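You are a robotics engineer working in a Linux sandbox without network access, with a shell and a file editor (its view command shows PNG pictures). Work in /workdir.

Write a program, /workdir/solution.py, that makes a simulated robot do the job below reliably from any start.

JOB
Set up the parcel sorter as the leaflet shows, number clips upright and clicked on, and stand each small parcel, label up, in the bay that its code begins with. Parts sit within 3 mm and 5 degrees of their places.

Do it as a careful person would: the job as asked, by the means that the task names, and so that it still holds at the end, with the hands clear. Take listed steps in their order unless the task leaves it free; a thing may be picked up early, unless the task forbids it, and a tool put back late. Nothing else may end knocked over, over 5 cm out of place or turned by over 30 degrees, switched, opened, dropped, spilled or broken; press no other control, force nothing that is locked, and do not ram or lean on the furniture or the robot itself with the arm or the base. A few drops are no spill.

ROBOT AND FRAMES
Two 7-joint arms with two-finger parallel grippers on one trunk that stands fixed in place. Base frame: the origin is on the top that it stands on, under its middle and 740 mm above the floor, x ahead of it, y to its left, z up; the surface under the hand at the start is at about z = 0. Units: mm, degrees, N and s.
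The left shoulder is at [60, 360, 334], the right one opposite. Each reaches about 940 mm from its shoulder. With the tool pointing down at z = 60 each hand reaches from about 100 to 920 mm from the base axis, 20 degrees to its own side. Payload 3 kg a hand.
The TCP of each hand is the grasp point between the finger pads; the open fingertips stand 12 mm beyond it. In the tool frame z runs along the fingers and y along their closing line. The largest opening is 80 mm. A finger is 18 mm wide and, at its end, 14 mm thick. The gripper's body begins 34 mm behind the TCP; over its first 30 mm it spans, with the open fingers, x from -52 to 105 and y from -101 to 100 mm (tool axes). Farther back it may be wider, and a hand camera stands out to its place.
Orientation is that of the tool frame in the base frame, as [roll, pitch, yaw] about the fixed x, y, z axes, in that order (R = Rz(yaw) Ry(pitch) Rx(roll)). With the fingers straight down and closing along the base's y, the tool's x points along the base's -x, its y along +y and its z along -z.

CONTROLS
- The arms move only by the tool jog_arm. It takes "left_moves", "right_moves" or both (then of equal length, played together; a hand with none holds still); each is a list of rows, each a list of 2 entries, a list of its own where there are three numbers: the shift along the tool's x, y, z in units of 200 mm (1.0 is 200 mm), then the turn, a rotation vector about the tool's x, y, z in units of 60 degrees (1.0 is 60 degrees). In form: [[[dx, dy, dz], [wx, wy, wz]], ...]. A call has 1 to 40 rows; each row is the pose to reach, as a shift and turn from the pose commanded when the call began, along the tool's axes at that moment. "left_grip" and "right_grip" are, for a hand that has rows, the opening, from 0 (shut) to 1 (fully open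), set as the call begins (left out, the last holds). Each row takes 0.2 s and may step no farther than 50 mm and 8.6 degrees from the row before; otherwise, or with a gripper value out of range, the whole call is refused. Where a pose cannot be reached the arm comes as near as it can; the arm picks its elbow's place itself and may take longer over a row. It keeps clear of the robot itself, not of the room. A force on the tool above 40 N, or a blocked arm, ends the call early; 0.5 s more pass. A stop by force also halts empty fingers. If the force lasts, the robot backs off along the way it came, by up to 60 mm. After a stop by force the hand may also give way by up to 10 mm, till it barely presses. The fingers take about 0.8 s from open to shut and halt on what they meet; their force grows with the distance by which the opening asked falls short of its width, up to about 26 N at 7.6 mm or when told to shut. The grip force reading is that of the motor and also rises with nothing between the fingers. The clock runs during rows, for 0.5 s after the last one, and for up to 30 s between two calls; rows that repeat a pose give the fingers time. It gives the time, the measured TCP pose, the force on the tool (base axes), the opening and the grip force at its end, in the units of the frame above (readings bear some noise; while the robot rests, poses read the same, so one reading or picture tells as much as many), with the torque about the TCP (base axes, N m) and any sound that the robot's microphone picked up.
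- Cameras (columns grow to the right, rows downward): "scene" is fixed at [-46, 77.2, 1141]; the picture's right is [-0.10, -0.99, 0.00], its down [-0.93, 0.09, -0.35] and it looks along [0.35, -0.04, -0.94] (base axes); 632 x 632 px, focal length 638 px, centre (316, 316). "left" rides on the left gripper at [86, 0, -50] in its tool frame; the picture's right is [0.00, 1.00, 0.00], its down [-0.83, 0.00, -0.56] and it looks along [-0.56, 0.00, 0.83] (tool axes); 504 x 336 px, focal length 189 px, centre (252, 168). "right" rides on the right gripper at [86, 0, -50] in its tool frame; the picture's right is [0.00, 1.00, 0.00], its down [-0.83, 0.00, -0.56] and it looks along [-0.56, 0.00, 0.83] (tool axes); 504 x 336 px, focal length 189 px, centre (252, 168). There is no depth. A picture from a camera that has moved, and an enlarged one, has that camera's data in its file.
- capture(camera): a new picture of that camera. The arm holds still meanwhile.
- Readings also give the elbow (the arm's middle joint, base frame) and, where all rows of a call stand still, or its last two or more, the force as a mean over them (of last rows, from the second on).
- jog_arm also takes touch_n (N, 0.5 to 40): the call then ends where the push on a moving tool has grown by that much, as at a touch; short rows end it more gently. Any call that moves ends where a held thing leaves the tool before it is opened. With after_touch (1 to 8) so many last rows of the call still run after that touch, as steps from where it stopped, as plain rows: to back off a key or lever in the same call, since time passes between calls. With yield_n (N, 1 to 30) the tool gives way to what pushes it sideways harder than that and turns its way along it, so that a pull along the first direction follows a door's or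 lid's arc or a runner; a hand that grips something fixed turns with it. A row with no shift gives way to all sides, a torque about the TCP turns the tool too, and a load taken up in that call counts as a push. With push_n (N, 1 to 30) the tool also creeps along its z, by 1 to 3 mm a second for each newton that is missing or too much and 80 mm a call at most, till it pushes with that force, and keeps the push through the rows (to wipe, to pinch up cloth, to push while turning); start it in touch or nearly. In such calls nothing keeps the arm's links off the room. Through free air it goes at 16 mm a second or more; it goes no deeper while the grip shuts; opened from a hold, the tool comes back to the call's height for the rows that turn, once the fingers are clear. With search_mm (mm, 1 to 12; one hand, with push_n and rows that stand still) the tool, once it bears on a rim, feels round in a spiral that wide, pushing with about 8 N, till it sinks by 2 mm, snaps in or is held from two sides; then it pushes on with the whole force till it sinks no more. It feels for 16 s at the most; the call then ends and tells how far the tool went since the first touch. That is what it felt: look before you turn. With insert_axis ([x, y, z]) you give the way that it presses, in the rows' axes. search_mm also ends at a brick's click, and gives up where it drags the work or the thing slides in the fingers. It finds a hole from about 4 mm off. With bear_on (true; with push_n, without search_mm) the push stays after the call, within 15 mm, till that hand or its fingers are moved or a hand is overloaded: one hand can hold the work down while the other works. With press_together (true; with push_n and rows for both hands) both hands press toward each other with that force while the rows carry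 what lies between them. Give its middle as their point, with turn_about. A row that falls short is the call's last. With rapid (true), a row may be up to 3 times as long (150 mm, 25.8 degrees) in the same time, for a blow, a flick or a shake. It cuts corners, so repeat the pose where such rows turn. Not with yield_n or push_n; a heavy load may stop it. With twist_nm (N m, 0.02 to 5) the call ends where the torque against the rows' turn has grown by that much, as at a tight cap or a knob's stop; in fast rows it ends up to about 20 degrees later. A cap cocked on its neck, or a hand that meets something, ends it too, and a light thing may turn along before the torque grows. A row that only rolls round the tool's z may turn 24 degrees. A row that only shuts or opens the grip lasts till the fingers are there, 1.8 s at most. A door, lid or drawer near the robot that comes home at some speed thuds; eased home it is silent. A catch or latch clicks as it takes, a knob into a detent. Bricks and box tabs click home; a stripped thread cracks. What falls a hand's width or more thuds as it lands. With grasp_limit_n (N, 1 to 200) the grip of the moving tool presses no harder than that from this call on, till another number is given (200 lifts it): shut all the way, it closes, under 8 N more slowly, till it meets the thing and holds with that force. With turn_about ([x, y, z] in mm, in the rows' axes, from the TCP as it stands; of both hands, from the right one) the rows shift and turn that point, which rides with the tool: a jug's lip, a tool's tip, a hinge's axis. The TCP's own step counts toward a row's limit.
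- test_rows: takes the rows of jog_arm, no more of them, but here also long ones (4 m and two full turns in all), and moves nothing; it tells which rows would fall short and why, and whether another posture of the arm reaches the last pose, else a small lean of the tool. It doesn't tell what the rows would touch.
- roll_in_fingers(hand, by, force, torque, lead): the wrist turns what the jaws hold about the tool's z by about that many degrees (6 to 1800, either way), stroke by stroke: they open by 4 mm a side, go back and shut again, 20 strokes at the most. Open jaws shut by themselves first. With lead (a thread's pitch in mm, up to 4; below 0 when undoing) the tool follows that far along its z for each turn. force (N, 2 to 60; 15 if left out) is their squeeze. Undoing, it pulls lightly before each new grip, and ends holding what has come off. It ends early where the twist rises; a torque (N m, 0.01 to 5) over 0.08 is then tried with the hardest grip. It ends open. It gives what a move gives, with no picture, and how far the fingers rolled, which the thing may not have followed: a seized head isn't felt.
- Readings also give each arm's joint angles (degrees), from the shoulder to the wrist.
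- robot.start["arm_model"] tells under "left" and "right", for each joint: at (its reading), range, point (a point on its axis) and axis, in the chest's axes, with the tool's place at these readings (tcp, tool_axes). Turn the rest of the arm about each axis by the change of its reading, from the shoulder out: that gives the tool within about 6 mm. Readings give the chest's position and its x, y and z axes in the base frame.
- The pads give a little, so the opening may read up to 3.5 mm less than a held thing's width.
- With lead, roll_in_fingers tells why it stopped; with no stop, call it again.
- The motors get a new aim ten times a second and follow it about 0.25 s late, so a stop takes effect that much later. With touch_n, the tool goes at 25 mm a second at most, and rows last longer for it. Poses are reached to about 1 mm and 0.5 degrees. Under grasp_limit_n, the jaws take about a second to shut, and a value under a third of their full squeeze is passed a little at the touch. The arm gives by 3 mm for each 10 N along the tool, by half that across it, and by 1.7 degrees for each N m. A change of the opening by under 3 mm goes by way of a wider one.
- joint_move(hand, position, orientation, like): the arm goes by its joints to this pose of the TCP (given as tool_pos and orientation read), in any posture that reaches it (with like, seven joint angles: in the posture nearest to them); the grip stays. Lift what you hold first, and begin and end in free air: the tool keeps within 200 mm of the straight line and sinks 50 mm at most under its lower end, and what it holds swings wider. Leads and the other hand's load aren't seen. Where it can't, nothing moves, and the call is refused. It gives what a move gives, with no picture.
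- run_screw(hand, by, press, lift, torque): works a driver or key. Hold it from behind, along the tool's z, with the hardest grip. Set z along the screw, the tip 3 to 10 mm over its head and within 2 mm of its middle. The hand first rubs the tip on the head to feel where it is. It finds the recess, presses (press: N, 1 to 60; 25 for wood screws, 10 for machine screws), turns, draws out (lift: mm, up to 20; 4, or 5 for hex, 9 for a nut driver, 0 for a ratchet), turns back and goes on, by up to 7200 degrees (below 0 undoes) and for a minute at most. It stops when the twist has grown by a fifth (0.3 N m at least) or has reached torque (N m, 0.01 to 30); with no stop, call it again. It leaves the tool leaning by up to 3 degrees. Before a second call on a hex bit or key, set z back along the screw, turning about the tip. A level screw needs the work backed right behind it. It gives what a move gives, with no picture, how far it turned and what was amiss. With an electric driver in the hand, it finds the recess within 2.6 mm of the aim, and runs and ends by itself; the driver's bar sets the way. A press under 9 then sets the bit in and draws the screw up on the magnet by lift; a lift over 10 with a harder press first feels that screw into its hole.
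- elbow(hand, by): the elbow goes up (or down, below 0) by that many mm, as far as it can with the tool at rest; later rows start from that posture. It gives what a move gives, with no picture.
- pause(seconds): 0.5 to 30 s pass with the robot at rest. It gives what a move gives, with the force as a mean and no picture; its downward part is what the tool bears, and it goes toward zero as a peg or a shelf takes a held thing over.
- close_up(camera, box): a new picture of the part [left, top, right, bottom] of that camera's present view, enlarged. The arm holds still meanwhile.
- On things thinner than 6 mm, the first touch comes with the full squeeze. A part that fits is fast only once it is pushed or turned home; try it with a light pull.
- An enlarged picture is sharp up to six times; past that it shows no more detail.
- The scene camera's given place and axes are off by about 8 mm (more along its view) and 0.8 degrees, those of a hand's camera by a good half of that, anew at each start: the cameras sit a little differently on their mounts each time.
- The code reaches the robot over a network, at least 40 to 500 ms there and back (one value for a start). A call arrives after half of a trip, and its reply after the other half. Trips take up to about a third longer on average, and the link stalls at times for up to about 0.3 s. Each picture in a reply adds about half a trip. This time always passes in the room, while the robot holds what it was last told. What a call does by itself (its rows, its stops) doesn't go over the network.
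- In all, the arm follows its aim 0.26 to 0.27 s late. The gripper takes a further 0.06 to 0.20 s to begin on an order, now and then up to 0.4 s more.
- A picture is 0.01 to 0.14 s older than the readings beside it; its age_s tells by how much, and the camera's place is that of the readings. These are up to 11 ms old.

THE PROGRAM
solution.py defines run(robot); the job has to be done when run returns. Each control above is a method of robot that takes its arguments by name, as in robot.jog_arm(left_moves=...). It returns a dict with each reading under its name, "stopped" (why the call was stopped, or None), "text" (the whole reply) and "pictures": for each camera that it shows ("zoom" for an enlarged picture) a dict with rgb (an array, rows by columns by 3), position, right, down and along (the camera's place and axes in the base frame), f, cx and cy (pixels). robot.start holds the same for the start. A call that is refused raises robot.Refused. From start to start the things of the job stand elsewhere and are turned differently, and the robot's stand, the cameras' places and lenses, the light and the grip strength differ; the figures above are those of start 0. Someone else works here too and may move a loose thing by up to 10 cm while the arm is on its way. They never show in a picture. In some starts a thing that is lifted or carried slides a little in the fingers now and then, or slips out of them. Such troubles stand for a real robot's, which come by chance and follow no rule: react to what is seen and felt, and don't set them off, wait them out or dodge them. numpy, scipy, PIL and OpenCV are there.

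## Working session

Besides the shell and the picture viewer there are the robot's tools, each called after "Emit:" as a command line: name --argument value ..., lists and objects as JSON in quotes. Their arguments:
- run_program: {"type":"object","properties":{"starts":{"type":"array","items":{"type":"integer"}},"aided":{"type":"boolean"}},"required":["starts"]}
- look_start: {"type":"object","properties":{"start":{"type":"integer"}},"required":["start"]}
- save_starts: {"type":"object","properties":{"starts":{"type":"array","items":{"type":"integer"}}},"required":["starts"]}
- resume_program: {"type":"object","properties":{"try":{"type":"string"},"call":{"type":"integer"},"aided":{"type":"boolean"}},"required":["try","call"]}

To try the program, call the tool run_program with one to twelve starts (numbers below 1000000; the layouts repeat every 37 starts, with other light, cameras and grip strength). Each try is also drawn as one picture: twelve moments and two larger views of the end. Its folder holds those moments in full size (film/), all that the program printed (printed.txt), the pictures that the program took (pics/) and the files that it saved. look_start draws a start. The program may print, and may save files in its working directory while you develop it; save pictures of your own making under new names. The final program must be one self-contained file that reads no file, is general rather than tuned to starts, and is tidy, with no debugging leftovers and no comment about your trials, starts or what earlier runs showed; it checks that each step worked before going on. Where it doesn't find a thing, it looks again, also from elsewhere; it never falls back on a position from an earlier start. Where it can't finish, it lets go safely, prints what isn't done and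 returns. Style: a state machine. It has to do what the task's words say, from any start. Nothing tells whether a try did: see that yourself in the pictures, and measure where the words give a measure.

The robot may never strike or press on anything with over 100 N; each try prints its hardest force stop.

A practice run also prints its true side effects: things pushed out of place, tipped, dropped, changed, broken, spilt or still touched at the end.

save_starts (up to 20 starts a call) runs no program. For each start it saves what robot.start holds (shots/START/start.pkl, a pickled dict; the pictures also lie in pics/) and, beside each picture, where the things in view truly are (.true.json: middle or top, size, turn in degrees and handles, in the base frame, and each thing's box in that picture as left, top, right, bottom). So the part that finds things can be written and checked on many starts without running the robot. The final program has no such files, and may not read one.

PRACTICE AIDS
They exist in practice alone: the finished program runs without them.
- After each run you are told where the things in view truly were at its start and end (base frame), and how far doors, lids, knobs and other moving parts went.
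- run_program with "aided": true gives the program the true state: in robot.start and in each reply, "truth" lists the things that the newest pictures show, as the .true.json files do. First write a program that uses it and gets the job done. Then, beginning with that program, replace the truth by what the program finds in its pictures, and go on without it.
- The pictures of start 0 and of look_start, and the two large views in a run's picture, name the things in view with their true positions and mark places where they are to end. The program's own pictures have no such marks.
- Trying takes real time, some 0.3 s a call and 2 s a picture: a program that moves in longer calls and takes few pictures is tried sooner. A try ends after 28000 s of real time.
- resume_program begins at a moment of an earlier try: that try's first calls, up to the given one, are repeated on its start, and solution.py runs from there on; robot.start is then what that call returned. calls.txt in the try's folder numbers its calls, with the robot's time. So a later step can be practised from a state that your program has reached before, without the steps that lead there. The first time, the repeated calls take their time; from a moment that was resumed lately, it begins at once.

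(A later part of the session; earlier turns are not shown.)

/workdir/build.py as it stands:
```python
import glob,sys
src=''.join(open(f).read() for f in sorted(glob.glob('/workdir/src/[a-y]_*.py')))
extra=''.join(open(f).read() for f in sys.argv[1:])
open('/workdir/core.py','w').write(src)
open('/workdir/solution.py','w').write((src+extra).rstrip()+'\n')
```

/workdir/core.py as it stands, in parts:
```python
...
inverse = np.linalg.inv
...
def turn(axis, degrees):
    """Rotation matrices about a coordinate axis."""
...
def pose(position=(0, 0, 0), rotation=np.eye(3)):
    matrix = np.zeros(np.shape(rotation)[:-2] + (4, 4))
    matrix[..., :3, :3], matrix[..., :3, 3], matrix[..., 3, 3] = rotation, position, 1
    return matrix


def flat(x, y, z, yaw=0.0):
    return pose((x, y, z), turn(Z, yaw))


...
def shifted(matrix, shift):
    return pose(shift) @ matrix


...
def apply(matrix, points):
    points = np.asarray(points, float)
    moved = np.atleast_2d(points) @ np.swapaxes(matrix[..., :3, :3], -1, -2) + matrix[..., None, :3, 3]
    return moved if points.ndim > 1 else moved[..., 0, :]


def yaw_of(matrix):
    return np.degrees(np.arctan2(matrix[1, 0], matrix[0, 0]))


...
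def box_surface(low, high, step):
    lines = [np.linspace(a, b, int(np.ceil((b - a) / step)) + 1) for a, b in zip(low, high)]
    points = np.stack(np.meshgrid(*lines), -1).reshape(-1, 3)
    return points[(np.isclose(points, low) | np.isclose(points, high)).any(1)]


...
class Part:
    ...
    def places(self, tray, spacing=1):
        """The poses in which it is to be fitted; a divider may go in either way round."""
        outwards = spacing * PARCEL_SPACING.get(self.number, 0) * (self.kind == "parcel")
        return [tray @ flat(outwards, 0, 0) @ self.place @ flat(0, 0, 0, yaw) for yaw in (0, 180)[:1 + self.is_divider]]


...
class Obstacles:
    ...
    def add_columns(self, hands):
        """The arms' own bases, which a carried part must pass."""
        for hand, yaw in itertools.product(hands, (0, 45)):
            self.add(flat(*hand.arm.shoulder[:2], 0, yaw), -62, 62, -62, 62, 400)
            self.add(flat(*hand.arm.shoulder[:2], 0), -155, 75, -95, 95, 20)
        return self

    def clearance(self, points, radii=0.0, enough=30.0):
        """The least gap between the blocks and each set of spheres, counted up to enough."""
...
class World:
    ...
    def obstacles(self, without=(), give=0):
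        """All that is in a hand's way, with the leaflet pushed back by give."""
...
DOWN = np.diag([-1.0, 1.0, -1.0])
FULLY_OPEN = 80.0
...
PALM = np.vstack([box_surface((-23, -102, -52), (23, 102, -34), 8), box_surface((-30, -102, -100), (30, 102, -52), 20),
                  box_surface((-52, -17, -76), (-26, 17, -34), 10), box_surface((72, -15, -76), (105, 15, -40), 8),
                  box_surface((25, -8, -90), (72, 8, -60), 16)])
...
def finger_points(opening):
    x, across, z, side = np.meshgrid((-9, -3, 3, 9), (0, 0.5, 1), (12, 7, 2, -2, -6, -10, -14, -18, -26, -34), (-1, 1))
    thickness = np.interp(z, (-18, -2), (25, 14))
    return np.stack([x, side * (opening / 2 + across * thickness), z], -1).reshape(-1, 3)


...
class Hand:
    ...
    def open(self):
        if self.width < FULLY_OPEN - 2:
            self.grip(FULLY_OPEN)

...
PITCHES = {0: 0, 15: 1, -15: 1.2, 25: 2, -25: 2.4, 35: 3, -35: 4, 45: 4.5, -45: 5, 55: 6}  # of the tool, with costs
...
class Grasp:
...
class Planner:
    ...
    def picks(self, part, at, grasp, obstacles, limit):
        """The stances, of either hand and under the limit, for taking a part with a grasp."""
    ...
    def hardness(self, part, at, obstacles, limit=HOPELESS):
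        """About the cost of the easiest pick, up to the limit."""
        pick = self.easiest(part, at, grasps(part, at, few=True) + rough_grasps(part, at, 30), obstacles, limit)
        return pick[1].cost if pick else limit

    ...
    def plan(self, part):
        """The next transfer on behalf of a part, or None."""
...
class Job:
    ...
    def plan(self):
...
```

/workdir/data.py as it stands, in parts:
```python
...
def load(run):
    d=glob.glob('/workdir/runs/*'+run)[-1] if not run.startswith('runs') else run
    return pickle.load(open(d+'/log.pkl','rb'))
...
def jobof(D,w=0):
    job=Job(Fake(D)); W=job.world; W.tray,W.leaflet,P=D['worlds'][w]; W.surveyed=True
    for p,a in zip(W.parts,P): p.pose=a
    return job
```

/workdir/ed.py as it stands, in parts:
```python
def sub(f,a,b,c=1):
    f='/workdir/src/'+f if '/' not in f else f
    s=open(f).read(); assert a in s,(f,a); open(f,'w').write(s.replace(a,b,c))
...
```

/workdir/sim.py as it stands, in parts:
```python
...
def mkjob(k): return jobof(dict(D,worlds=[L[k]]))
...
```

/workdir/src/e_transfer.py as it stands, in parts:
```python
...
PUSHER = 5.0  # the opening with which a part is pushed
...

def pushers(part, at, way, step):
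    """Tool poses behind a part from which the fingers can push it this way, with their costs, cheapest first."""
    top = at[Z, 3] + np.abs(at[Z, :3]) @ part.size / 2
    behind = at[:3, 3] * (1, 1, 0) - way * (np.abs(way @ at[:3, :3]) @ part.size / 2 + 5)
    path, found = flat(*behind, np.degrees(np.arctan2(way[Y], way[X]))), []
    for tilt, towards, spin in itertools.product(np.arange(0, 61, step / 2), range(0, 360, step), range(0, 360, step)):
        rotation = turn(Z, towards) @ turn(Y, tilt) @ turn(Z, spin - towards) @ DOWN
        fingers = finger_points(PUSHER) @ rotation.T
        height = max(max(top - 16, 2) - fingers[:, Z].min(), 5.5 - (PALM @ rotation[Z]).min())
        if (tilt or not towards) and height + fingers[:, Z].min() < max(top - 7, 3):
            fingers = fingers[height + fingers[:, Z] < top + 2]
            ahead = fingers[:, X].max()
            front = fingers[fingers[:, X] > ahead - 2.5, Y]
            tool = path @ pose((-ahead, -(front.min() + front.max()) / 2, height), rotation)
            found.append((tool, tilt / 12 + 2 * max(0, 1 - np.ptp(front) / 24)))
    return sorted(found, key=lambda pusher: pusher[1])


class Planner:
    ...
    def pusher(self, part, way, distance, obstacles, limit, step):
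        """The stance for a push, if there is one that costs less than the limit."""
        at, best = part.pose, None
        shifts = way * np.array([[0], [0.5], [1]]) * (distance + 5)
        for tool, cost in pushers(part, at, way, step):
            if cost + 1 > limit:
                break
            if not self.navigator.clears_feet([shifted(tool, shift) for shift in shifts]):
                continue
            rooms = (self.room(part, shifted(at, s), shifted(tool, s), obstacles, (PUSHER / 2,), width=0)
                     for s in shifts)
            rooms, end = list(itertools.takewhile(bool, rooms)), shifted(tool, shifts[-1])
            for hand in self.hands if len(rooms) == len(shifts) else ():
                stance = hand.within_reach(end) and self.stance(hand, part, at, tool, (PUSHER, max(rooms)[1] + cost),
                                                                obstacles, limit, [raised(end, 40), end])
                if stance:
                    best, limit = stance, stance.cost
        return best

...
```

```bash
cd /workdir && cat src/c_arm.py; sed -n 535,554p runs/057_start285/trace.txt | cut -c1-200
```

```text
# ---------------------------------------------------------------------------- the arms

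DOWN = np.diag([-1.0, 1.0, -1.0])
FULLY_OPEN = 80.0
# Where an idle arm can wait: its heading outwards from straight ahead, and the bend of shoulder, elbow and wrist.
PARKS = ((60, -45, 135, 90), (100, -45, 135, 90), (15, -45, 135, 90), (0, -45, 135, 15))

# The gripper without its fingers, in the tool's frame: as points, and coarsely as spheres.
PALM = np.vstack([box_surface((-23, -102, -52), (23, 102, -34), 8), box_surface((-30, -102, -100), (30, 102, -52), 20),
                  box_surface((-52, -17, -76), (-26, 17, -34), 10), box_surface((72, -15, -76), (105, 15, -40), 8),
                  box_surface((25, -8, -90), (72, 8, -60), 16)])
HAND_SPHERES = [(0, -53, -105, 55), (10, 0, -135, 53), (-5, 80, -108, 32), (3, -79, -48, 38), (0, -25, -62, 40),
                (0, 25, -62, 40), (0, 92, -43, 30), (95, 0, -66, 30), (-39, 0, -42, 31),
                (0, -41, -6, 34), (0, 41, -6, 32)]
# Spheres round each link in its own frame, from the foot out. The robot does not let them overlap.
LINK_SPHERES = [np.array(spheres, float) for spheres in (
    [(-70, 0, 50, 85), (0, 0, 34, 79), (13, 0, 108, 79), (-10, 0, 194, 56), (-9, 0, 255, 59)],
    [(-12, -80, 13, 61), (0, 0, 0, 61), (-12, 79, 14, 62)],
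    [(14, 0, 106, 81), (-4, 0, 208, 51)],
    [(0, -58, 0, 59), (0, 58, 0, 59), (-75, 0, 85, 64)],
    [(0, 0, -215, 60), (0, -50, -120, 52), (0, 50, -120, 52), (-6, -84, 9, 57), (-3, 86, 11, 55)],
    [(0, 0, 0, 56), (-86, 0, -44, 56), (-92, 0, -7, 55)],
    HAND_SPHERES)]


@lru_cache(200)
def finger_points(opening):
    x, across, z, side = np.meshgrid((-9, -3, 3, 9), (0, 0.5, 1), (12, 7, 2, -2, -6, -10, -14, -18, -26, -34), (-1, 1))
    thickness = np.interp(z, (-18, -2), (25, 14))
    return np.stack([x, side * (opening / 2 + across * thickness), z], -1).reshape(-1, 3)


def gripper_spheres(tools):
    """The spheres round the gripper at all these poses."""
    balls = LINK_SPHERES[-1]
    return np.c_[apply(np.array(tools), balls[:, :3]).reshape(-1, 3), np.tile(balls[:, 3], len(tools))]


def sphere_gap(a, b):
    """The least gap between two sets of spheres (x, y, z, radius)."""
    a, b = a[..., :, None, :], b[..., None, :, :]
    return (norm(a[..., :3] - b[..., :3], axis=-1) - a[..., 3] - b[..., 3]).min((-1, -2))


class Arm:
    """Kinematics and shape of one arm."""
    UPPER, OFFSET, FORE, SIDE, TOOL = 316.0, 82.5, 384.0, 88.0, 207.0
    TRUNK, LINKS, DISTAL = slice(0, 10), slice(10, 24), slice(16, None)  # of its spheres

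    def __init__(self, model, chest):
        self.shoulder = np.add(model["point"][0], chest)
        self.signs = np.array([np.sign(model["axis"][0][Z]), 1] * 4)[:7]
        self.limits = np.array(model["range"], float)

    def frames(self, joints):
        q = np.moveaxis(np.asarray(joints, float) * self.signs, -1, 0)
        shoulder = pose(self.shoulder, turn(Z, q[0]))
        upper = shoulder @ pose(rotation=turn(Y, q[1]) @ turn(Z, q[2]))
        elbow = upper @ pose((self.OFFSET, 0, self.UPPER), turn(Y, q[3]))
        fore = elbow @ pose((-self.OFFSET, 0, self.FORE), turn(Z, q[4]))
        wrist = fore @ pose(rotation=turn(Y, q[5]))
        return shoulder, upper, elbow, fore, wrist, wrist @ pose((-self.SIDE, 0, self.TOOL), turn(Z, q[6]))

    def tool(self, joints):
        return self.frames(joints)[-1]

    def spheres(self, joints):
        frames = self.frames(joints)
        frames = [pose(self.shoulder * (1, 1, 0)) + 0 * frames[0], *frames]
        centres = np.concatenate([apply(frame, spheres[:, :3]) for frame, spheres in zip(frames, LINK_SPHERES)], -2)
        radii = np.vstack(LINK_SPHERES)[:, 3:]
        return np.concatenate([centres, np.broadcast_to(radii, centres.shape[:-1] + (1,))], -1)

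    def solutions(self, tool, last):
        """The elbow-up postures for a tool pose at these angles of the last joint."""
        wrist = tool[:3, :3] @ turn(Z, -last * self.signs[6])
        x, y, z = ((tool[:3, 3] - self.shoulder) @ wrist - (-self.SIDE, 0, self.TOOL)).T
        upper, fore = np.hypot(self.UPPER, self.OFFSET), np.hypot(self.FORE, self.OFFSET)
        with np.errstate(invalid="ignore"):
            bend = np.arccos((x * x + y * y + z * z - upper ** 2 - fore ** 2) / (2 * upper * fore))
            bend += np.arctan2(self.OFFSET, self.UPPER) + np.arctan2(self.OFFSET, self.FORE)
            spread = np.arccos((self.OFFSET * np.sin(bend) + self.UPPER * np.cos(bend) + self.FORE) / np.hypot(x, z))
        q6 = np.arctan2(-x, z) + np.array([[-1], [1]]) * spread
        q5 = np.arctan2(y, -x * np.cos(q6) - z * np.sin(q6))
        side, index = np.nonzero(np.isfinite(q5))
        q4, q5, q6 = np.degrees([bend[index], q5[side, index], q6[side, index]])
        m = wrist[index] @ turn(Y, -q6) @ turn(Z, -q5) @ turn(Y, -q4)
        side = np.where(m[:, 2, 0] < 0, 1, -1)
        q1, q2, q3 = np.degrees([np.arctan2(side * m[:, 1, 2], side * m[:, 0, 2]),
                                 side * np.arccos(np.clip(m[:, 2, 2], -1, 1)),
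                                 np.arctan2(side * m[:, 2, 1], -side * m[:, 2, 0])])
        return np.stack([q1, q2, q3, q4, q5, q6, last[index] * self.signs[6]], -1) * self.signs

    def margin(self, joints):
        return np.minimum(joints - self.limits[:, 0], self.limits[:, 1] - joints).min(-1)

    def postures(self, tool):
        """Usable postures for a tool pose, and how strained each of them is."""
        return self.remembered_postures(tool.tobytes())

    @lru_cache(5000)
    def remembered_postures(self, key):
        tool = np.frombuffer(key).reshape(4, 4)
        joints = self.solutions(tool, np.arange(*self.limits[6], 2.0))
        joints = joints[self.margin(joints) > 3]
        q1, q2, q3 = (joints * self.signs)[:, :3].T
        out = turn(Z, q1) @ turn(Y, q2) @ turn(Z, q3) @ (self.OFFSET, 0, self.UPPER)
        reach = apply(tool, (0, 0, -self.TOOL)) - self.shoulder
        reach = reach - tool[:3, :3] @ turn(Z, -joints[:, 6] * self.signs[6]) @ (-self.SIDE, 0, 0)
        swing = np.abs(out[:, X] * reach[:, Y] - out[:, Y] * reach[:, X]) / norm(reach[:, :2], axis=1)
        roll = np.abs(joints[:, 4])
        flip = np.interp(roll, (0, 100, 160), (0, 1.7, 6))
        # With shoulder and wrist both nearly straight, a rolled forearm leaves the arm close to a singularity.
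        singular = np.interp(np.hypot(joints[:, 1], joints[:, 5]), (15, 40), (5, 0)) * np.interp(roll, (20, 60), (0, 1))
        strain = swing / 80 + flip + singular + np.maximum(0, 15 - self.margin(joints)) / 4
        usable = out[:, Z] > 60
        return joints[usable], strain[usable]

    @lru_cache(None)
    def parked_spheres(self, park):
        return self.spheres(self.upright(*park))

    def upright(self, heading, shoulder, elbow, wrist):
        """The posture in which the whole arm lies in one upright plane."""
        return np.array([np.sign(self.shoulder[Y]) * heading, shoulder, 0, elbow, 0, wrist, 0]) * self.signs

    def legs(self, start, end):
        """Postures along the straight way between two, so close that the tool goes nearly straight too."""
        path = self.tool(np.linspace(start, end, 9))[:, :3, 3]
        chord = np.linspace(path[0], path[-1], 9)
        if norm(path - chord, axis=1).max() < 120 and path[:, Z].min() > chord[:, Z].min() - 25:
            return [end]
        return self.legs(start, (start + end) / 2) + self.legs((start + end) / 2, end)


held_pose left P[0.1 0.  5.9][-179.8    0.    90. ] -> P[-0.1 -0.8  5.9][-179.4   -0.1   89.6] cpu0.0
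  #443 t706 jog_a l [580.2 390.1 100.1] w 27.5 F [ 0.2 -0.6 -0.2] M [-1 -2 -2]    
take T(clip 5 left grasp P[0. 0. 6.][180.   0.  90.] cost 7.5 pick 0.4 open 46 put 6.2 open 36 goal P[183.7  83.   52. ][  0.  -0. -90.]) -> None cpu0.1
  #444 t708 joint l [505.7 384.4 399. ] w 27.5 F [-0.4  0.2 -0.5] M [ 1 -1  4]    [ -3 -20   0 130   0  70  13]
  #445 t712 joint l [324.2  -0.  398. ] w 27.3 F [0.4 0.8 0.1] M [ 1 -1  3]    [  52  -20    1  130    1   70 -128]
  #446 t715 joint l [184.2  83.  103.2] w 27.3 F [-0.2 -0.4  0.1] M [ 1 -2  1]    [115 -14 -60 171 -38  19 -89]
  #447 pic74 close_up
held_pose left P[-0.1 -0.8  5.9][-179.4   -0.1   89.6] -> P[ 1.  -0.2  6.7][-179.4    0.2   89.9] cpu0.0
  #448 t716 jog_a l [184.1  83.1 103. ] w 27.3 F [0.2 0.1 0.8] M [ 0  1 -4]    
  #449 t719 jog_a l [183.9  83.9  73.1] w 27.3 F [ 0.2 -1.  -0.7] M [ 0  2 -6] {'touch_n': 3}   
  #450 t720 jog_a l [184.1  83.5  70.3] w 27.3 F [-0.5 -0.3 -0.2] M [-1 -2  0]    
  #451 t721 jog_a l [183.2  82.9  68.2] w 27.3 F [0.  0.1 0.3] M [ 1 -1  0]    
  #452 t723 jog_a l [183.7  83.   65.7] w 27.3 F [2.1 0.4 0.1] M [ 5 -3  3]    
  #453 t724 jog_a l [183.7  82.9  62.6] w 27.3 F [-0.4 -0.3 -0.2] M [-1  0  0] {'touch_n': 20}   
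  #454 t725 jog_a l [183.6  83.1  59.6] w 27.3 F [0.  0.3 2.4] M [ 1 -2  3] {'touch_n': 20} stopped in row 2 (left hand): the force on the tool changed by as much as was asked; the commanded pose now 
  #455 t726 jog_a l [184.   82.5  70.3] w 27.3 F [-0.8  0.2 -0.5] M [ 6  0 -3]    
  #456 pic75 close_up
held_pose left P[-0.1 -0.8  5.9][-179.4   -0.1   89.6] -> P[ 1.  -1.2  7. ][-179.5   -0.2   89.8] cpu0.0
  #457 t727 jog_a l [185.   82.9  72.7] w 27.3 F [-0.3 -0.4  0.5] M [ 2  0 -2]    
  #458 t729 jog_a l [185.1  82.8  71. ] w 27.3 F [-0.6  0.8 -0.2] M [1 1 1]    
```

```bash
cd /workdir && cat > t_s.py <<'E'
import glob,re,numpy as np
for f in sorted(glob.glob('runs/05[1-7]*/trace.txt')):
    L=open(f).read().split('\n'); last=None; n=0; plan=''
    for i,l in enumerate(L):
        if l.startswith('plan'): plan=re.sub(r'.*T\((\w+ \w+).*(pick \S+).*(put \S+).*',r'\1 \2 \3',l)
        if ' joint ' in l:
            m=re.findall(r'\[([-\d ]+)\]',l); q=[x for x in m if len(x.split())==7]
            if q: last=np.array(q[0].split(),int); n=0
        if 'jog_a' in l: n+=1
        if l.startswith(('put ','take ')) and last is not None and np.hypot(last[1],last[5])<27 and (l.startswith('put') or 'SETB' in l):
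            print(f[5:17],l[:4],'SETBACK' if 'SETBACK' in l else '',n,last,plan)
E
python t_s.py; grep -n "passed its limit\|passed" runs/056_start285/calls.txt | cut -c1-260; sed -n 5,7p runs/056_start285/calls.txt | cut -c1-200
```

```text
051_start228 put   26 [ 46   8   9 149  -3  23  57] short divider pick 1.9 put 0.0
051_start228 put   13 [ 54  -6   4 169   1  17 -33] clip 5 pick 0.7 put 2.4
051_start228 put   13 [  52    6   12  153   -4   21 -112] clip 6 pick 1.3 put 0.0
051_start228 put   10 [106  -2 -43 152  19  17 -45] parcel 6 pick 2.9 put 0.6
051_start229 put   26 [ 45   8  10 149  -4  23  58] short divider pick 1.5 put 0.0
051_start229 put   24 [ 53   2  -2 157   0  20 -39] long divider pick 2.5 put 0.0
051_start229 put   13 [  54   -6    4  169    2   16 -123] clip 5 pick 0.3 put 2.4
051_start229 put   29 [  61    6    5  152   -2   21 -113] clip 6 pick 0.0 put 1.0
051_start230 put   13 [  10   -3   11  165    2   18 -161] clip 1 pick 0.7 put 1.4
051_start230 put   13 [  34    4    1  156    0   20 -145] clip 2 pick 1.0 put 1.0
051_start230 put   13 [ 46  12   0 144   0  24  46] clip 3 pick 0.0 put 1.0
051_start231 put   25 [  44    5   16  154   -4   22 -116] short divider pick 5.1 put 0.0
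051_start231 put   13 [   8    1   20  161   -1   18 -151] clip 2 pick 0.4 put 1.4
051_start231 put   10 [-54  13  59 158  -1   5 -47] clip 3 pick 14.3 put 0.8
051_start231 put   13 [  59   -5   -1  168    0   17 -121] clip 6 pick 0.3 put 2.2
051_start232 put   26 [ 47   8   8 149  -3  23  58] short divider pick 0.9 put 0.0
051_start232 put   25 [ 32   1  18 157  -1  22 -39] long divider pick 4.3 put 0.0
051_start232 put   13 [ 28   0   0 162   0  18  27] clip 1 pick 0.0 put 1.5
051_start232 put   13 [  57    6    8  153   -2   22 -113] clip 6 pick 2.1 put 0.0
051_start233 put   26 [ 47   8   8 149  -3  23  58] short divider pick 1.4 put 0.0
051_start233 put   13 [ -10    0   38  162    1   18 -153] clip 1 pick 0.7 put 0.5
051_start233 put   13 [ 35   7   5 151  -1  22 -49] clip 2 pick 1.8 put 0.0
051_start233 put   13 [  61    6    4  152   -2   21 -113] clip 6 pick 0.0 put 1.0
051_start233 put   10 [ 18   7  36 145  16  18 -52] parcel 2 pick 3.1 put 0.7
051_start233 put   10 [114  -3 -51 152  17  17 -43] parcel 6 pick 4.3 put 0.5
051_start234 put   26 [100  12 -37 147 -20  18 -96] short divider pick 5.4 put 1.0
051_start234 put   13 [ 26  -3  -5 165  -2  18  21] clip 1 pick 3.5 put 1.4
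051_start234 put   13 [ 35   4   0 156   0  20  34] clip 2 pick 0.1 put 1.0
051_start234 put   13 [ 96  15 -46 150  -6  10  56] clip 3 pick 11.3 put 0.8
051_start234 put   13 [  56    1    6  161    0   18 -117] clip 6 pick 0.0 put 1.3
051_start235 put   22 [ 59   9  -3 147   1  24  56] short divider pick 0.4 put 0.1
051_start235 put   25 [ 54  -1  -7 162  -1  19  48] short divider pick 0.1 put 0.5
051_start235 put   25 [  36   -8   -6  170   -2   17 -148] short divider pick 1.1 put 2.5
051_start235 put   13 [  37    5    0  155    0   20 -144] clip 2 pick 0.0 put 1.0
051_start235 take SETBACK 4 [138 -14 -68 170  10  13 -93] clip 3 pick 7.3 put 1.1
051_start235 put   13 [  63    5    2  154   -1   20 -114] clip 4 pick 0.0 put 1.0
051_start235 put   23 [136  -4 -75 154  16  14 -44] parcel 4 pick 3.2 put 3.1
051_start236 put   13 [ 23  -3  -3 165  -1  18 -69] clip 1 pick 0.8 put 1.4
051_start236 put   13 [ 34   3   1 157   0  20  35] clip 2 pick 4.0 put 0.0
051_start236 put   10 [-11  12   6 145  -3  23 -92] clip 4 pick 0.7 put 0.0
051_start236 put   13 [  56    1    6  161    0   18 -117] clip 6 pick 0.7 put 1.3
051_start236 put   13 [-38   7  86 153  11  15 -52] parcel 3 pick 5.4 put 0.7
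051_start237 put   26 [ 52   8   3 148  -2  23  57] short divider pick 0.1 put 0.0
051_start237 put   25 [ 54  -2  -8 163  -1  19  46] short divider pick 0.4 put 0.7
051_start237 put   26 [ 32   2  19 156  -2  22 -37] long divider pick 1.9 put 0.0
051_start237 put   13 [ 114   25  -60  152   -3    2 -118] clip 2 pick 5.2 put 1.5
051_start237 put   13 [ 27   4   9 155  -2  21  38] clip 3 pick 4.5 put 0.1
051_start237 put   13 [  60   -6   -3  170    0   16 -122] clip 4 pick 1.6 put 2.6
051_start237 put   13 [  6   9  56 161   2   1 -31] clip 5 pick 3.0 put 1.6
051_start253 put   26 [ 52   8   4 148  -2  24  57] short divider pick 0.1 put 0.0
051_start253 put   25 [ 51  -2  -5 163   0  18  46] short divider pick 0.5 put 0.7
051_start253 put   25 [ 33   2  18 156  -2  22 -37] long divider pick 3.3 put 0.0
051_start253 put   13 [  55   -7    3  170    1   18 -124] clip 4 pick 8.9 put 2.6
051_start253 put   13 [  61    2    2  159    0   19 -117] clip 5 pick 0.0 put 1.0
052_start238 put   25 [ 43   3   8 156  -1  21  52] short divider pick 0.1 put 0.0
052_start238 put   25 [  35   -4    2  166    1   18 -143] short divider pick 1.1 put 2.0
052_start238 put   26 [ 43   7  12 148  -4  24 -32] long divider pick 2.9 put 0.0
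052_start238 put   13 [ 28   4   6 157  -2  20  36] clip 1 pick 0.5 put 1.0
052_start238 put   13 [ 49  11  -4 145   2  24 -46] clip 2 pick 2.2 put 0.0
052_start238 put   13 [ 21   0  40 162  -1  18  63] clip 5 pick 0.1 put 1.5
052_start238 put   13 [ 67  12   1 144   0  24  68] clip 6 pick 0.0 put 1.1
052_start239 put   13 [  50    8   -9  150    3   22 -141] clip 3 pick 1.2 put 1.0
052_start239 put   13 [ 11   1  17 161  -1  18 -60] clip 2 pick 0.0 put 1.4
052_start239 put   13 [ 13  -5  -1 168   0  17 -77] clip 1 pick 0.3 put 2.0
052_start239 put   13 [  60   -5   -2  169   -1   16 -121] clip 6 pick 2.8 put 2.2
052_start239 put   10 [ 14   7  40 146  15  17 -51] parcel 3 pick 6.9 put 0.8
052_start240 put   13 [ 46  15  22 146   2   6 -26] clip 4 pick 8.5 put 0.4
052_start240 put   10 [  44   24   -1  128   -7   -7 -173] parcel 4 pick 9.6 put 0.0
052_start241 put   26 [ 45   8  10 149  -3  24  58] short divider pick 1.4 put 0.0
052_start241 put   26 [ 41   1   9 157   0  21 -39] long divider pick 3.4 put 0.0
052_start241 put   13 [  34    8    6  151   -2   22 -138] clip 2 pick 0.7 put 1.0
052_start241 put   13 [ 55  -6   3 169   2  17 -33] clip 5 pick 0.7 put 2.4
052_start241 put   13 [  56    6    8  153   -2   21 -113] clip 6 pick 0.0 put 1.0
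052_start242 put   25 [ 44  -1   4 162   1  19  46] short divider pick 0.0 put 0.4
052_start243 put   32 [-45  -3   1 165   0  18 -44] short divider pick 1.2 put 1.3
052_start243 put   21 [ -9  -5  -1 168   0  17 -10] clip 2 pick 0.8 put 2.1
052_start243 put   13 [ -48    0   22  162    1   18 -117] clip 3 pick 1.3 put 0.7
052_start244 put   25 [ 25   1  33 160  -1  20  59] short divider pick 0.0 put 0.1
052_start245 put   25 [ 46   8   9 149  -3  23  57] short divider pick 0.9 put 0.0
052_start245 take SETBACK 2 [ 29   6 -10 156   4  18 101] long divider pick 7.4 put 0.1
052_start245 take SETBACK 7 [ 17   6   1 156   0  18 -76] long divider pick 9.2 put 0.0
052_start245 put   29 [  -3    0   31  162    1   18 -153] clip 1 pick 1.8 put 0.5
052_start245 put   13 [ 56  -6   2 169   1  17  57] clip 5 pick 0.3 put 2.4
052_start245 put   13 [  61    6    5  153   -1   21 -114] clip 6 pick 0.0 put 1.0
052_start245 put   10 [ 24  15 -29 148  -3   6  33] clip 2 pick 8.8 put 0.6
052_start245 put   13 [  35    8    5  151   -2   21 -138] clip 2 pick 0.0 put 1.0
052_start246 put   25 [ 51   8   5 148  -2  23  57] short divider pick 0.1 put 0.0
052_start246 put   25 [ 51  -2  -4 163   0  19  47] short divider pick 0.4 put 0.7
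052_start246 put   26 [ 36   2  15 156  -2  22 -38] long divider pick 2.7 put 0.0
052_start246 put   13 [  63    2    0  159    0   19 -117] clip 5 pick 0.1 put 1.0
052_start248 put   25 [  51    7    7  151   -2   22 -120] short divider pick 2.7 put 0.0
052_start248 put   13 [  38    3    6  157   -1   20 -134] clip 2 pick 0.4 put 1.0
052_start248 put   13 [121  19 -69 155 -39   5 -85] clip 3 pick 6.3 put 2.4
052_start248 put   10 [ 85 -11 -35 166  16  12 -56] parcel 3 pick 4.9 put 2.8
052_start249 put   25 [ 51   9   4 148  -1  24  57] short divider pick 0.1 put 0.0
052_start249 put   26 [ 50  -2  -3 163   0  18  46] short divider pick 0.1 put 0.7
052_start249 put   25 [ 32   2  19 156  -3  22 -37] long divider pick 2.4 put 0.0
052_start249 put   13 [ 33   7   6 151  -2  22 -49] clip 1 pick 0.4 put 1.0
052_start249 put   13 [  27    5    9  155   -2   20 -142] clip 3 pick 0.1 put 1.0
053_start228 put   26 [ 47   8   8 149  -3  23  58] short divider pick 1.5 put 0.0
053_start228 put   26 [ 12   0  36 161   1  19 -42] long divider pick 6.0 put 0.1
053_start245 put   32 [ 47   8   8 149  -3  23  58] short divider pick 1.9 put 0.0
053_start253 put   25 [ 51   8   5 148  -2  24  57] short divider pick 0.1 put 0.0
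053_start253 put   25 [ 52  -2  -6 163  -1  19  47] short divider pick 0.5 put 0.7
053_start253 put  SETBACK 7 [ 41  14  -3 139 -10  21 -42] long divider pick 3.3 put 0.0
053_start253 put   25 [ 44   6   9 151  -3  22 -34] long divider pick 5.1 put 0.9
054_start250 put   25 [ 59   9  -3 147   1  24  56] short divider pick 0.4 put 0.1
054_start250 put   25 [ 54  -1  -7 162  -1  19  48] short divider pick 0.1 put 0.5
054_start250 put   25 [  35   -7   -5  170   -3   17 -147] short divider pick 1.1 put 2.5
054_start250 put   13 [  36    5    0  155    0   20 -144] clip 2 pick 0.3 put 1.0
054_start250 put   13 [ 65   5   0 154   0  21  64] clip 4 pick 2.1 put 0.0
054_start251 put   26 [ 46   8   8 149  -3  23  57] short divider pick 1.3 put 0.0
054_start251 put   13 [ 60  -6  -3 170  -1  16 -32] clip 5 pick 4.2 put 2.6
054_start251 put   13 [  56    6    9  153   -2   21 -113] clip 6 pick 0.0 put 1.0
054_start252 put   25 [  52    6    6  151   -2   23 -121] short divider pick 2.6 put 0.0
054_start252 put   10 [-53  16  50 150   0  11 -59] clip 1 pick 6.4 put 0.9
054_start252 put   13 [  32   -6   -1  169    0   17 -148] clip 1 pick 0.3 put 2.4
054_start252 put   13 [-41  12  78 163  -4   5 -50] clip 2 pick 15.6 put 2.5
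054_start252 put   13 [  54    8   -3  150    2   22 -130] clip 3 pick 0.4 put 1.0
054_start252 put   13 [ 111  -12  -54  171  -32   18 -182] clip 5 pick 3.6 put 4.5
054_start254 put   13 [ 29  -2  -5 163  -1  18 -65] clip 1 pick 1.9 put 1.0
054_start254 put   13 [  -3   -5   -9  168   -4   17 -188] clip 3 pick 0.8 put 2.1
054_start255 take SETBACK 5 [ 33  -1  12 162   0  19  45] short divider pick 1.4 put 1.0
054_start255 put   26 [-28  -1 -14 162  -1  19 -40] short divider pick 1.8 put 1.0
054_start255 take SETBACK 2 [-59   0  74 162   0  18 -62] clip 3 pick 10.3 put 0.8
054_start255 take SETBACK 5 [ 24  10   2 147  -1  23  73] clip 3 pick 0.0 put 1.7
054_start255 put   13 [-107    0   81  162    2   18   62] clip 3 pick 0.0 put 1.7
054_start256 put   13 [ 13  -5  -1 168   0  17 -78] clip 1 pick 0.7 put 2.1
054_start256 put   13 [118   7 -85 161  21  20 104] clip 2 pick 2.5 put 1.0
054_start256 put   27 [ 102   12  -57  157   -8    6 -126] clip 3 pick 4.2 put 3.9
054_start256 put   13 [ 57  -5   2 168   0  17 -32] clip 6 pick 0.3 put 2.2
054_start257 put   25 [-45  -4   1 165   0  18 -44] short divider pick 1.2 put 1.3
054_start257 put   13 [-12  -5   2 168   1  17 -11] clip 2 pick 0.7 put 2.2
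054_start257 put   13 [ -94   -1   68  162    1   18 -117] clip 3 pick 0.1 put 1.7
054_start257 take SETBACK 0 [  -8    8  -59  167 -146  -11  -17] clip 4 pick 16.7 put 0.0
054_start258 put   13 [   7    1   21  161   -1   18 -151] clip 2 pick 0.5 put 1.4
054_start258 put   13 [  49    8   -8  150    4   22 -142] clip 3 pick 0.0 put 1.0
054_start258 put   10 [-20  10  -1 147   0  23 -66] clip 4 pick 0.3 put 0.0
054_start258 put   10 [-43  12  25 155   0   0 -19] clip 5 pick 3.4 put 0.4
054_start259 put   25 [ 46   8   9 149  -3  23  58] short divider pick 1.5 put 0.0
054_start259 take SETBACK 4 [ -22   -2   18  165    2   17 -161] clip 1 pick 1.8 put 0.5
054_start259 put   13 [ 62   6   3 153  -1  21  66] clip 6 pick 2.5 put 0.0
054_start260 put   13 [   9   -3   12  165    3   18 -162] clip 1 pick 0.7 put 1.4
054_start260 put   13 [  37    3   -2  156    0   20 -146] clip 2 pick 2.6 put 0.0
054_start260 put   13 [  44   12    1  144   -1   24 -134] clip 3 pick 0.0 put 1.0
054_start260 put   11 [-12   7   6 152  -2  21 -49] clip 4 pick 0.0 put 0.0
054_start260 put   19 [  41    1   21  161   -2   18 -116] clip 6 pick 0.4 put 1.3
054_start261 put   26 [ 51   8   4 148  -2  24  57] short divider pick 0.1 put 0.0
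054_start261 put   26 [ 52  -2  -6 163  -1  19  47] short divider pick 0.5 put 0.7
054_start261 put   25 [ 26  -8   4 171   2  17  28] short divider pick 1.5 put 3.2
054_start261 put   25 [ 39   4  12 156  -2  21 -37] long divider pick 2.2 put 0.0
054_start261 put   13 [  33    7    6  152   -2   21 -138] clip 1 pick 0.7 put 1.0
054_start261 put   13 [ 28   4   8 155  -2  20 -52] clip 3 pick 3.3 put 0.0
054_start261 put   13 [ 62   2   1 159   0  19  63] clip 5 pick 1.2 put 0.0
054_start261 put   10 [ 53  10  13 137  11  20 -34] parcel 6 pick 5.1 put 0.5
054_start262 put   25 [  48    5   12  154   -3   22 -117] short divider pick 5.1 put 0.0
054_start262 put   13 [  49    8   -8  150    3   22 -141] clip 3 pick 0.5 put 1.0
057_start281 put   25 [ 26   1  32 160  -1  20  59] short divider pick 0.0 put 0.1
057_start285 put   26 [  52    6    6  152   -2   22 -121] short divider pick 2.6 put 0.0
057_start285 put   19 [  41    3    4  157   -1   20 -134] clip 2 pick 0.4 put 1.0
057_start285 put   13 [122  19 -69 155 -36   5 -88] clip 3 pick 6.2 put 2.4
057_start285 put  SETBACK 20 [115 -14 -60 171 -38  19 -89] clip 5 pick 0.4 put 6.2
057_start285 put   10 [ 80 -13 -32 167  14  13 -55] parcel 3 pick 8.7 put 2.6
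5 6.7 s capture
6 11.3 s joint_move
7 11.5 s capture
```

```bash
cd /workdir && sed -i 's/np.interp(roll, (20, 60), (0, 1))/np.interp(roll, (20, 40), (0, 1))/' src/c_arm.py && python build.py && cat > t_c.py <<'E'
from data import *
import time
D=load('057_start281'); job=jobof(D); W=job.world
print(W.tray[:3,3],W.leaflet[:3,3],yaw_of(W.leaflet))
for p in W.parts[:9]: p.pose=p.places(W.tray)[0]; p.done=True
c=W.parts[9]; print(c,c.pose[:3,3],apply(inverse(W.leaflet),c.pose[:3,3])); c.pose=flat(629,39,10,-137); print(apply(inverse(W.leaflet),c.pose[:3,3]))
t=time.time(); T=job.planner.plan(c); print(T and (T.cost,T.grasp),time.time()-t)
E
python t_c.py; python - <<'E'
import glob,json,cv2,numpy as np
d='/workdir/runs/056_start281/pics/'
out=[]
for f in sorted(glob.glob(d+'*.json'),key=lambda f:int(f.split('/')[-1].split('_')[0])):
    c=json.load(open(f)); n=int(f.split('/')[-1].split('_')[0]); p=np.array([629,39,10.])-c['position']; z=p@c['along']
    if z<50 or n<350: continue
    im=cv2.imread(f[:-4]+'png'); u,v=c['f']*p@c['right']/z+c['cx'],c['f']*p@c['down']/z+c['cy']
    if 20<u<im.shape[1]-20 and 20<v<im.shape[0]-20: out.append((f.split('/')[-1],int(z),int(c['f'])))
print(out)
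E
```

```text
[ 260.94 -194.83   -0.  ] [ 485.35 -194.75   -0.  ] -0.25182416946732583
clip 5 [574.3   52.05  10.  ] [ 87.86 247.19  10.  ]
[142.62 234.38  10.  ]
None 11.606778383255005
[('421_zoom.json', 421, 1134), ('426_zoom.json', 389, 1134), ('430_zoom.json', 388, 1134), ('432_left.json', 410, 189), ('434_zoom.json', 300, 516), ('435_zoom.json', 300, 1134), ('437_zoom.json', 301, 437), ('438_zoom.json', 301, 1134), ('440_zoom.json', 299, 379), ('441_zoom.json', 299, 1134), ('444_zoom.json', 299, 379), ('445_zoom.json', 299, 1134), ('447_zoom.json', 302, 437), ('448_zoom.json', 302, 1134), ('766_zoom.json', 223, 291), ('870_zoom.json', 246, 271), ('907_zoom.json', 191, 201), ('921_right.json', 572, 189)]
```

```bash
cd /workdir && python - <<'E'
import cv2,numpy as np
d='runs/056_start281/pics/'
ims=[cv2.resize(cv2.imread(d+n+'.png'),(504,336)) for n in('432_left','434_zoom','440_zoom','447_zoom')]
cv2.imwrite('v/a.png',np.vstack([np.hstack(ims[:2]),np.hstack(ims[2:])]))
E
```

```text
(no output)
```

View /workdir/v/a.png

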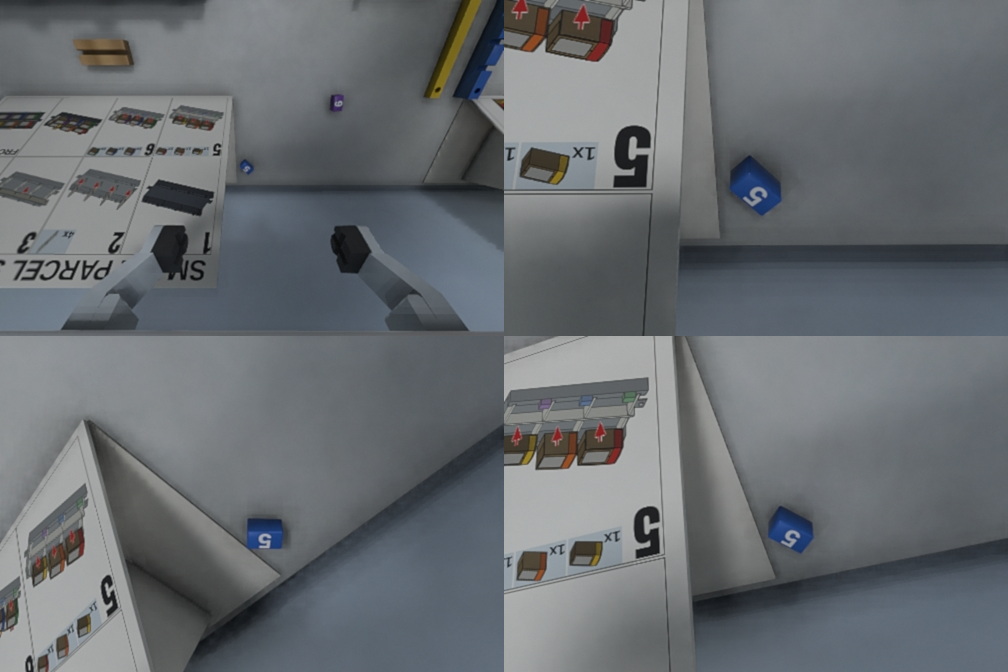

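```bash
cd /workdir && cat > simM.py <<'E'
from sim import *
def setup(k,i,at=None):
    job=mkjob(k); W=job.world
    for p in W.parts[:i]: p.pose=p.places(W.tray)[0]; p.done=True
    if at is not None: W.parts[i].pose=at
    return job,W,W.parts[i]
def solve(k,i,at):
    job,W,part=setup(k,i,at); P=job.planner; out=[]; t=time.time()
    for n in range(6):
        T=P.plan(part)
        if T is None: out.append('FAIL'); break
        out.append('%s%s%.0f%s'%('' if T.part is part else 'other ','fit' if T.final else 'push' if T.grasp is None else 'aside',T.pick.cost,' g%d'%T.give if T.give else ''))
        T.part.pose=T.goal; T.part.done=T.final
        if T.grasp and T.part is part: break
    else: out.append('FAIL loop')
    return '%d %s base%s leaf%s tray%s [%ds] %s'%(k,part,at[:2,3].round(),apply(inverse(W.leaflet),at[:3,3])[:2].round(),apply(inverse(W.tray),at[:3,3])[:2].round(),time.time()-t,'; '.join(out))
def trial(seed):
    r=np.random.default_rng(seed); k=int(r.integers(37)); i=int(r.integers(5,11)) if r.random()<.7 else int(r.integers(11,17))
    job,W,part=setup(k,i)
    if part.pose is None: return None
    ob=W.obstacles([part]).add_columns(job.hands); skin=box_surface(-part.size/2,part.size/2,10)
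    for _ in range(30):
        d=turn(Z,r.uniform(0,360))@(r.uniform(20,100),0,0); at=shifted(part.pose,d)@flat(0,0,0,r.uniform(-20,20))
        if ob.clearance(apply(at,skin))>3 and at[0,3]>-60: break
    else: return None
    if job.planner.hardness(part,at,W.obstacles([part]),16)<16: return 'easy'
    return (k,i,at),solve(k,i,at)
if __name__=='__main__':
    n=0; hard=[]
    with mp.Pool(2) as pool:
        for r in pool.imap_unordered(trial,range(int(sys.argv[1]),int(sys.argv[2]))):
            n+=r is not None
            if isinstance(r,tuple):
                hard.append(r)
                if 'FAIL' in r[1]: print(r[1],flush=True)
    print(n,len(hard),sum('FAIL' in h[1] for h in hard)); pickle.dump(hard,open('hard%s.pkl'%sys.argv[1],'wb'))
E
time timeout 560 python simM.py 0 800
```

```text
30 clip 1 base[643. 317.] leaf[154. 262.] tray[382. 262.] [17s] FAIL
3 clip 3 base[720. 396.] leaf[227. 269.] tray[410. 241.] [11s] FAIL
3 clip 3 base[710. 382.] leaf[215. 256.] tray[399. 227.] [12s] FAIL
30 clip 1 base[675. 451.] leaf[186. 396.] tray[414. 396.] [10s] FAIL
17 clip 5 base[201. 279.] leaf[-335.  123.] tray[-109.  124.] [7s] FAIL
24 clip 3 base[685. 239.] leaf[149. 285.] tray[374. 283.] [14s] FAIL
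750 28 6
real	2m39.807s
user	3m40.802s
sys	0m1.484s
```

```bash
cd /workdir && cat > t_b.py <<'E'
from simM import *
H=[h[0] for h in pickle.load(open('hard0.pkl','rb')) if 'FAIL' in h[1]]+[(22,9,flat(629,39,10,-137))]
def brute(c):
    job,W,part=setup(*c); P=job.planner; at=part.pose; ob=W.obstacles([part]); found=[]
    for yaw,pitch,roll,back,shift,depth in itertools.product(range(0,360,10),PITCHES,(0,12,-12),(0,9),(0,20,-20),(4,-2)):
        tool=flat(*at[:2,3],20-depth,yaw)@pose((back*np.sign(pitch),shift,0),DOWN@turn(X,roll)@turn(Y,pitch))
        if ob.clearance(apply(tool,PALM[::9]),enough=5)<2: continue
        g=Grasp(inverse(at)@tool,24,0,exact=False)
        for s in P.picks(part,at,g,ob,25): found.append((round(float(s.cost),1),s.hand.name[0],yaw,pitch,roll,back,shift,depth))
    return '%s %s %s %d %s'%(c[0],part,at[:2,3],len(found),sorted(found)[:6])
with mp.Pool(2) as pool:
    for r in pool.imap(brute,H): print(r,flush=True)
E
time python t_b.py
```

```text
30 clip 1 [643.08 316.85] 0 []
3 clip 3 [720.26 396.32] 0 []
3 clip 3 [709.9  381.64] 0 []
30 clip 1 [674.71 451.43] 0 []
17 clip 5 [201.48 278.99] 0 []
24 clip 3 [685.17 238.78] 22 [(2.6, 'l', 340, -25, 12, 9, 20, -2), (3.3, 'l', 340, -25, 12, 0, 20, -2), (3.6, 'l', 350, -25, 12, 9, 20, -2), (3.8, 'l', 130, 45, 0, 9, 20, -2), (3.9, 'l', 340, -15, 12, 9, 20, -2), (4.2, 'l', 350, -15, 12, 9, 20, -2)]
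22 clip 5 [629.  39.] 0 []
real	0m4.942s
user	0m8.977s
sys	0m0.079s
```

```bash
cd /workdir && python - <<'E'
import json,numpy as np
def ray(f,u,v):
    c=json.load(open(f)); return np.array(c['position']),np.array(c['along'])+(u-c['cx'])/c['f']*np.array(c['right'])+(v-c['cy'])/c['f']*np.array(c['down'])
d='runs/056_start281/pics/'
for n,u,v in(('434_zoom',400,243),('434_zoom',215,237),('434_zoom',252,190),('432_left',330,184)):
    o,r=ray(d+n+'.json',u,v); print(o,(o-r*o[2]/r[2]).round())
E
grep -l "435\|wall" t*.py dev_*.py 2>/dev/null | head; cat src/h_mover.py; sed -n '/def jog/,/def grip/p' src/d_hand.py
```

```text
[455.8  44.9 260.4] [684. 143.   0.]
[455.8  44.9 260.4] [678.  19.   0.]
[455.8  44.9 260.4] [640.  44.   0.]
[437.9  55.4 372.8] [682. 238.   0.]
# ---------------------------------------------------------------------------- moving about

class Mover:
    """Takes the arms from place to place."""

    def __init__(self, navigator):
        self.navigator, self.world, self.hands = navigator, navigator.world, navigator.hands

    def travel(self, hand, joints):
        """Goes to a posture by the first clear way that the robot agrees to, and tells whether it got there."""
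        for _ in range(3):
            start = hand.joints
            for way in self.navigator.routes(hand, joints, self.world.obstacles(without=[hand.part])):
                if all(hand.swing(stop) for stop in way):
                    return True
                if np.abs(hand.joints - start).max() > 2:
                    break
            else:
                break
        return False

    def park(self, hand, park):
        if hand.parked == park:
            return
        if not self.travel(hand, hand.arm.upright(*park)):
            other = self.navigator.other(hand)
            if not (any(self.travel(other, other.arm.upright(*aside)) for aside in PARKS)
                    and self.travel(hand, hand.arm.upright(*park))):
                raise Setback(f"there is no clear way to park the {hand.name} arm")
        hand.parked = park

    def go(self, stand):
        """Takes up a stance or a viewpoint."""
        hand, idle = stand.hand, self.navigator.other(stand.hand)
        sweep = idle.arm.spheres(np.linspace(idle.joints, idle.arm.upright(*stand.park), 8))
        if idle.parked != stand.park and not hand.part and sphere_gap(sweep, hand.arm.spheres(hand.joints)).min() < 30:
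            self.travel(hand, hand.arm.upright(*PARKS[0]))
        self.park(idle, stand.park)
        if not self.travel(hand, stand.joints):
            raise Setback(f"there is no clear way for the {hand.name} arm")

    def visit(self, viewpoints, cost):
        """Goes to the cheapest viewpoint that can be reached, and returns it, or None."""
        for viewpoint in sorted(viewpoints, key=cost)[:3]:
            try:
                self.go(viewpoint)
                return viewpoint
            except Setback:
                continue
        return None

    def overlook(self, target, distance, heading=0, slope=85):
        """Brings either hand's camera to look at a point; returns that hand, or None."""
        headings = heading + np.array([0, 30, -30, 60, -60, 120, -120, 180])
        viewpoints = [v for hand in self.hands for v in self.navigator.viewpoints(hand, target, distance, headings)]
        viewpoint = self.visit(viewpoints, lambda v: v.strain + abs(v.slope - slope) / 8
                               + angle_between(v.heading, heading) / 60 + 0.5 * (v.hand.parked is not None))
        return viewpoint and viewpoint.hand


    def jog(self, goal, step=30, hold=0, opening=None, **options):
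        """Moves straight to a pose, and returns the reply."""
        if opening is not None:
            options[f"{self.name}_grip"] = float(np.clip(opening / FULLY_OPEN, 0, 1))
        reply = self.robot.jog_arm(**self.rows(goal, step, hold), **options)
        start, self.aim, self.parked = self.aim, goal, None
        if reply["stopped"]:
            way, got = untwist(inverse(start) @ goal), (inverse(start) @ self.tool_in(reply))[:3, 3]
            self.aim = start @ twist(way * np.clip(got @ way[:3] / max(way[:3] @ way[:3], 1e-6), 0, 1))
        self.take_note(reply)
        return reply

    def grip(self, opening, **options):
```

```bash
cd /workdir && rm -rf src_bak3 && cp -r src src_bak3 && cat ed.py && cat > e.py <<'E'
from ed import *
sub('e_transfer.py','''            found.append((tool, tilt / 12 + 2 * max(0, 1 - np.ptp(front) / 24)))
    return sorted(found, key=lambda pusher: pusher[1])
''','''            found.append((tool, PUSHER, tilt / 12 + 2 * max(0, 1 - np.ptp(front) / 24)))
    return found


def draggers(part, at, step):
    """Tool poses with one open fingertip just over a clip, to drag it out of a corner, with openings and costs."""
    top, found = at[Z, 3] + np.abs(at[Z, :3]) @ part.size / 2, []
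    for tilt, rotation in leanings(step):
        fingers = finger_points(FULLY_OPEN)
        for side in (1, -1):
            finger = fingers[fingers[:, Y] * side > 0] @ rotation.T
            tip = finger[finger[:, Z] < finger[:, Z].min() + 1].mean(0)
            if (fingers @ rotation[Z]).min() > tip[Z] - top + 6:
                found.append((pose(np.r_[at[:2, 3], top + 3] - tip, rotation), FULLY_OPEN, 6 + tilt / 12))
    return found
''')
sub('e_transfer.py','''def pushers(part, at, way, step):
    """Tool poses behind a part from which the fingers can push it this way, with their costs, cheapest first."""
''','''def leanings(step):
    """Rotations of a tool that points more or less down, each with its tilt."""
    for tilt, towards, spin in itertools.product(np.arange(0, 61, step / 2), range(0, 360, step), range(0, 360, step)):
        if tilt or not towards:
            yield tilt, turn(Z, towards) @ turn(Y, tilt) @ turn(Z, spin - towards) @ DOWN


def pushers(part, at, way, step):
    """Tool poses behind a part from which the fingers can push it this way, with openings and costs."""
''')
sub('e_transfer.py','''    for tilt, towards, spin in itertools.product(np.arange(0, 61, step / 2), range(0, 360, step), range(0, 360, step)):
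        rotation = turn(Z, towards) @ turn(Y, tilt) @ turn(Z, spin - towards) @ DOWN
        fingers = finger_points(PUSHER)''','''    for tilt, rotation in leanings(step):
        fingers = finger_points(PUSHER)''')
sub('e_transfer.py','if (tilt or not towards) and height +','if height +')
sub('e_transfer.py','''        for tool, cost in pushers(part, at, way, step):
''','''        options = pushers(part, at, way, step) + (draggers(part, at, step) if part.kind == "clip" else [])
        for tool, opening, cost in sorted(options, key=lambda option: option[-1]):
''')
sub('e_transfer.py','obstacles, (PUSHER / 2,), width=0)','obstacles, (opening / 2,), width=0)')
sub('e_transfer.py','(PUSHER, max(rooms)[1] + cost)','(opening, max(rooms)[1] + cost)')
E
python e.py && python build.py && cat > t_b2.py <<'E'
from simM import *
H=[h[0] for h in pickle.load(open('hard0.pkl','rb')) if 'FAIL' in h[1] or len(sys.argv)>1]+[(22,9,flat(629,39,10,-137))]
def f(c): return solve(*c)
with mp.Pool(2) as pool:
    for r in pool.imap(f,H): print(r,flush=True)
E
sed -i "s/'push' if T.grasp is None else 'aside'/('push' if T.pick.opening<10 else 'drag') if T.grasp is None else 'aside'/" simM.py; time python t_b2.py
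```

```text
def sub(f,a,b,c=1):
    f='/workdir/src/'+f if '/' not in f else f
    s=open(f).read(); assert a in s,(f,a); open(f,'w').write(s.replace(a,b,c))
def between(f,a,b,new):
    """replace from a (inclusive) to b (exclusive)"""
    f='/workdir/src/'+f if '/' not in f else f
    s=open(f).read(); i=s.index(a); j=s.index(b,i+1) if b else len(s); open(f,'w').write(s[:i]+new+s[j:])
30 clip 1 base[643. 317.] leaf[154. 262.] tray[382. 262.] [11s] drag15; fit2
3 clip 3 base[720. 396.] leaf[227. 269.] tray[410. 241.] [38s] FAIL
3 clip 3 base[710. 382.] leaf[215. 256.] tray[399. 227.] [40s] FAIL
30 clip 1 base[675. 451.] leaf[186. 396.] tray[414. 396.] [3s] drag14; fit0
17 clip 5 base[201. 279.] leaf[-335.  123.] tray[-109.  124.] [5s] drag10; aside7
24 clip 3 base[685. 239.] leaf[149. 285.] tray[374. 283.] [3s] drag8; fit0
22 clip 5 base[629.  39.] leaf[142. 234.] tray[368. 234.] [34s] FAIL
real	1m25.546s
user	2m14.086s
sys	0m0.169s
```

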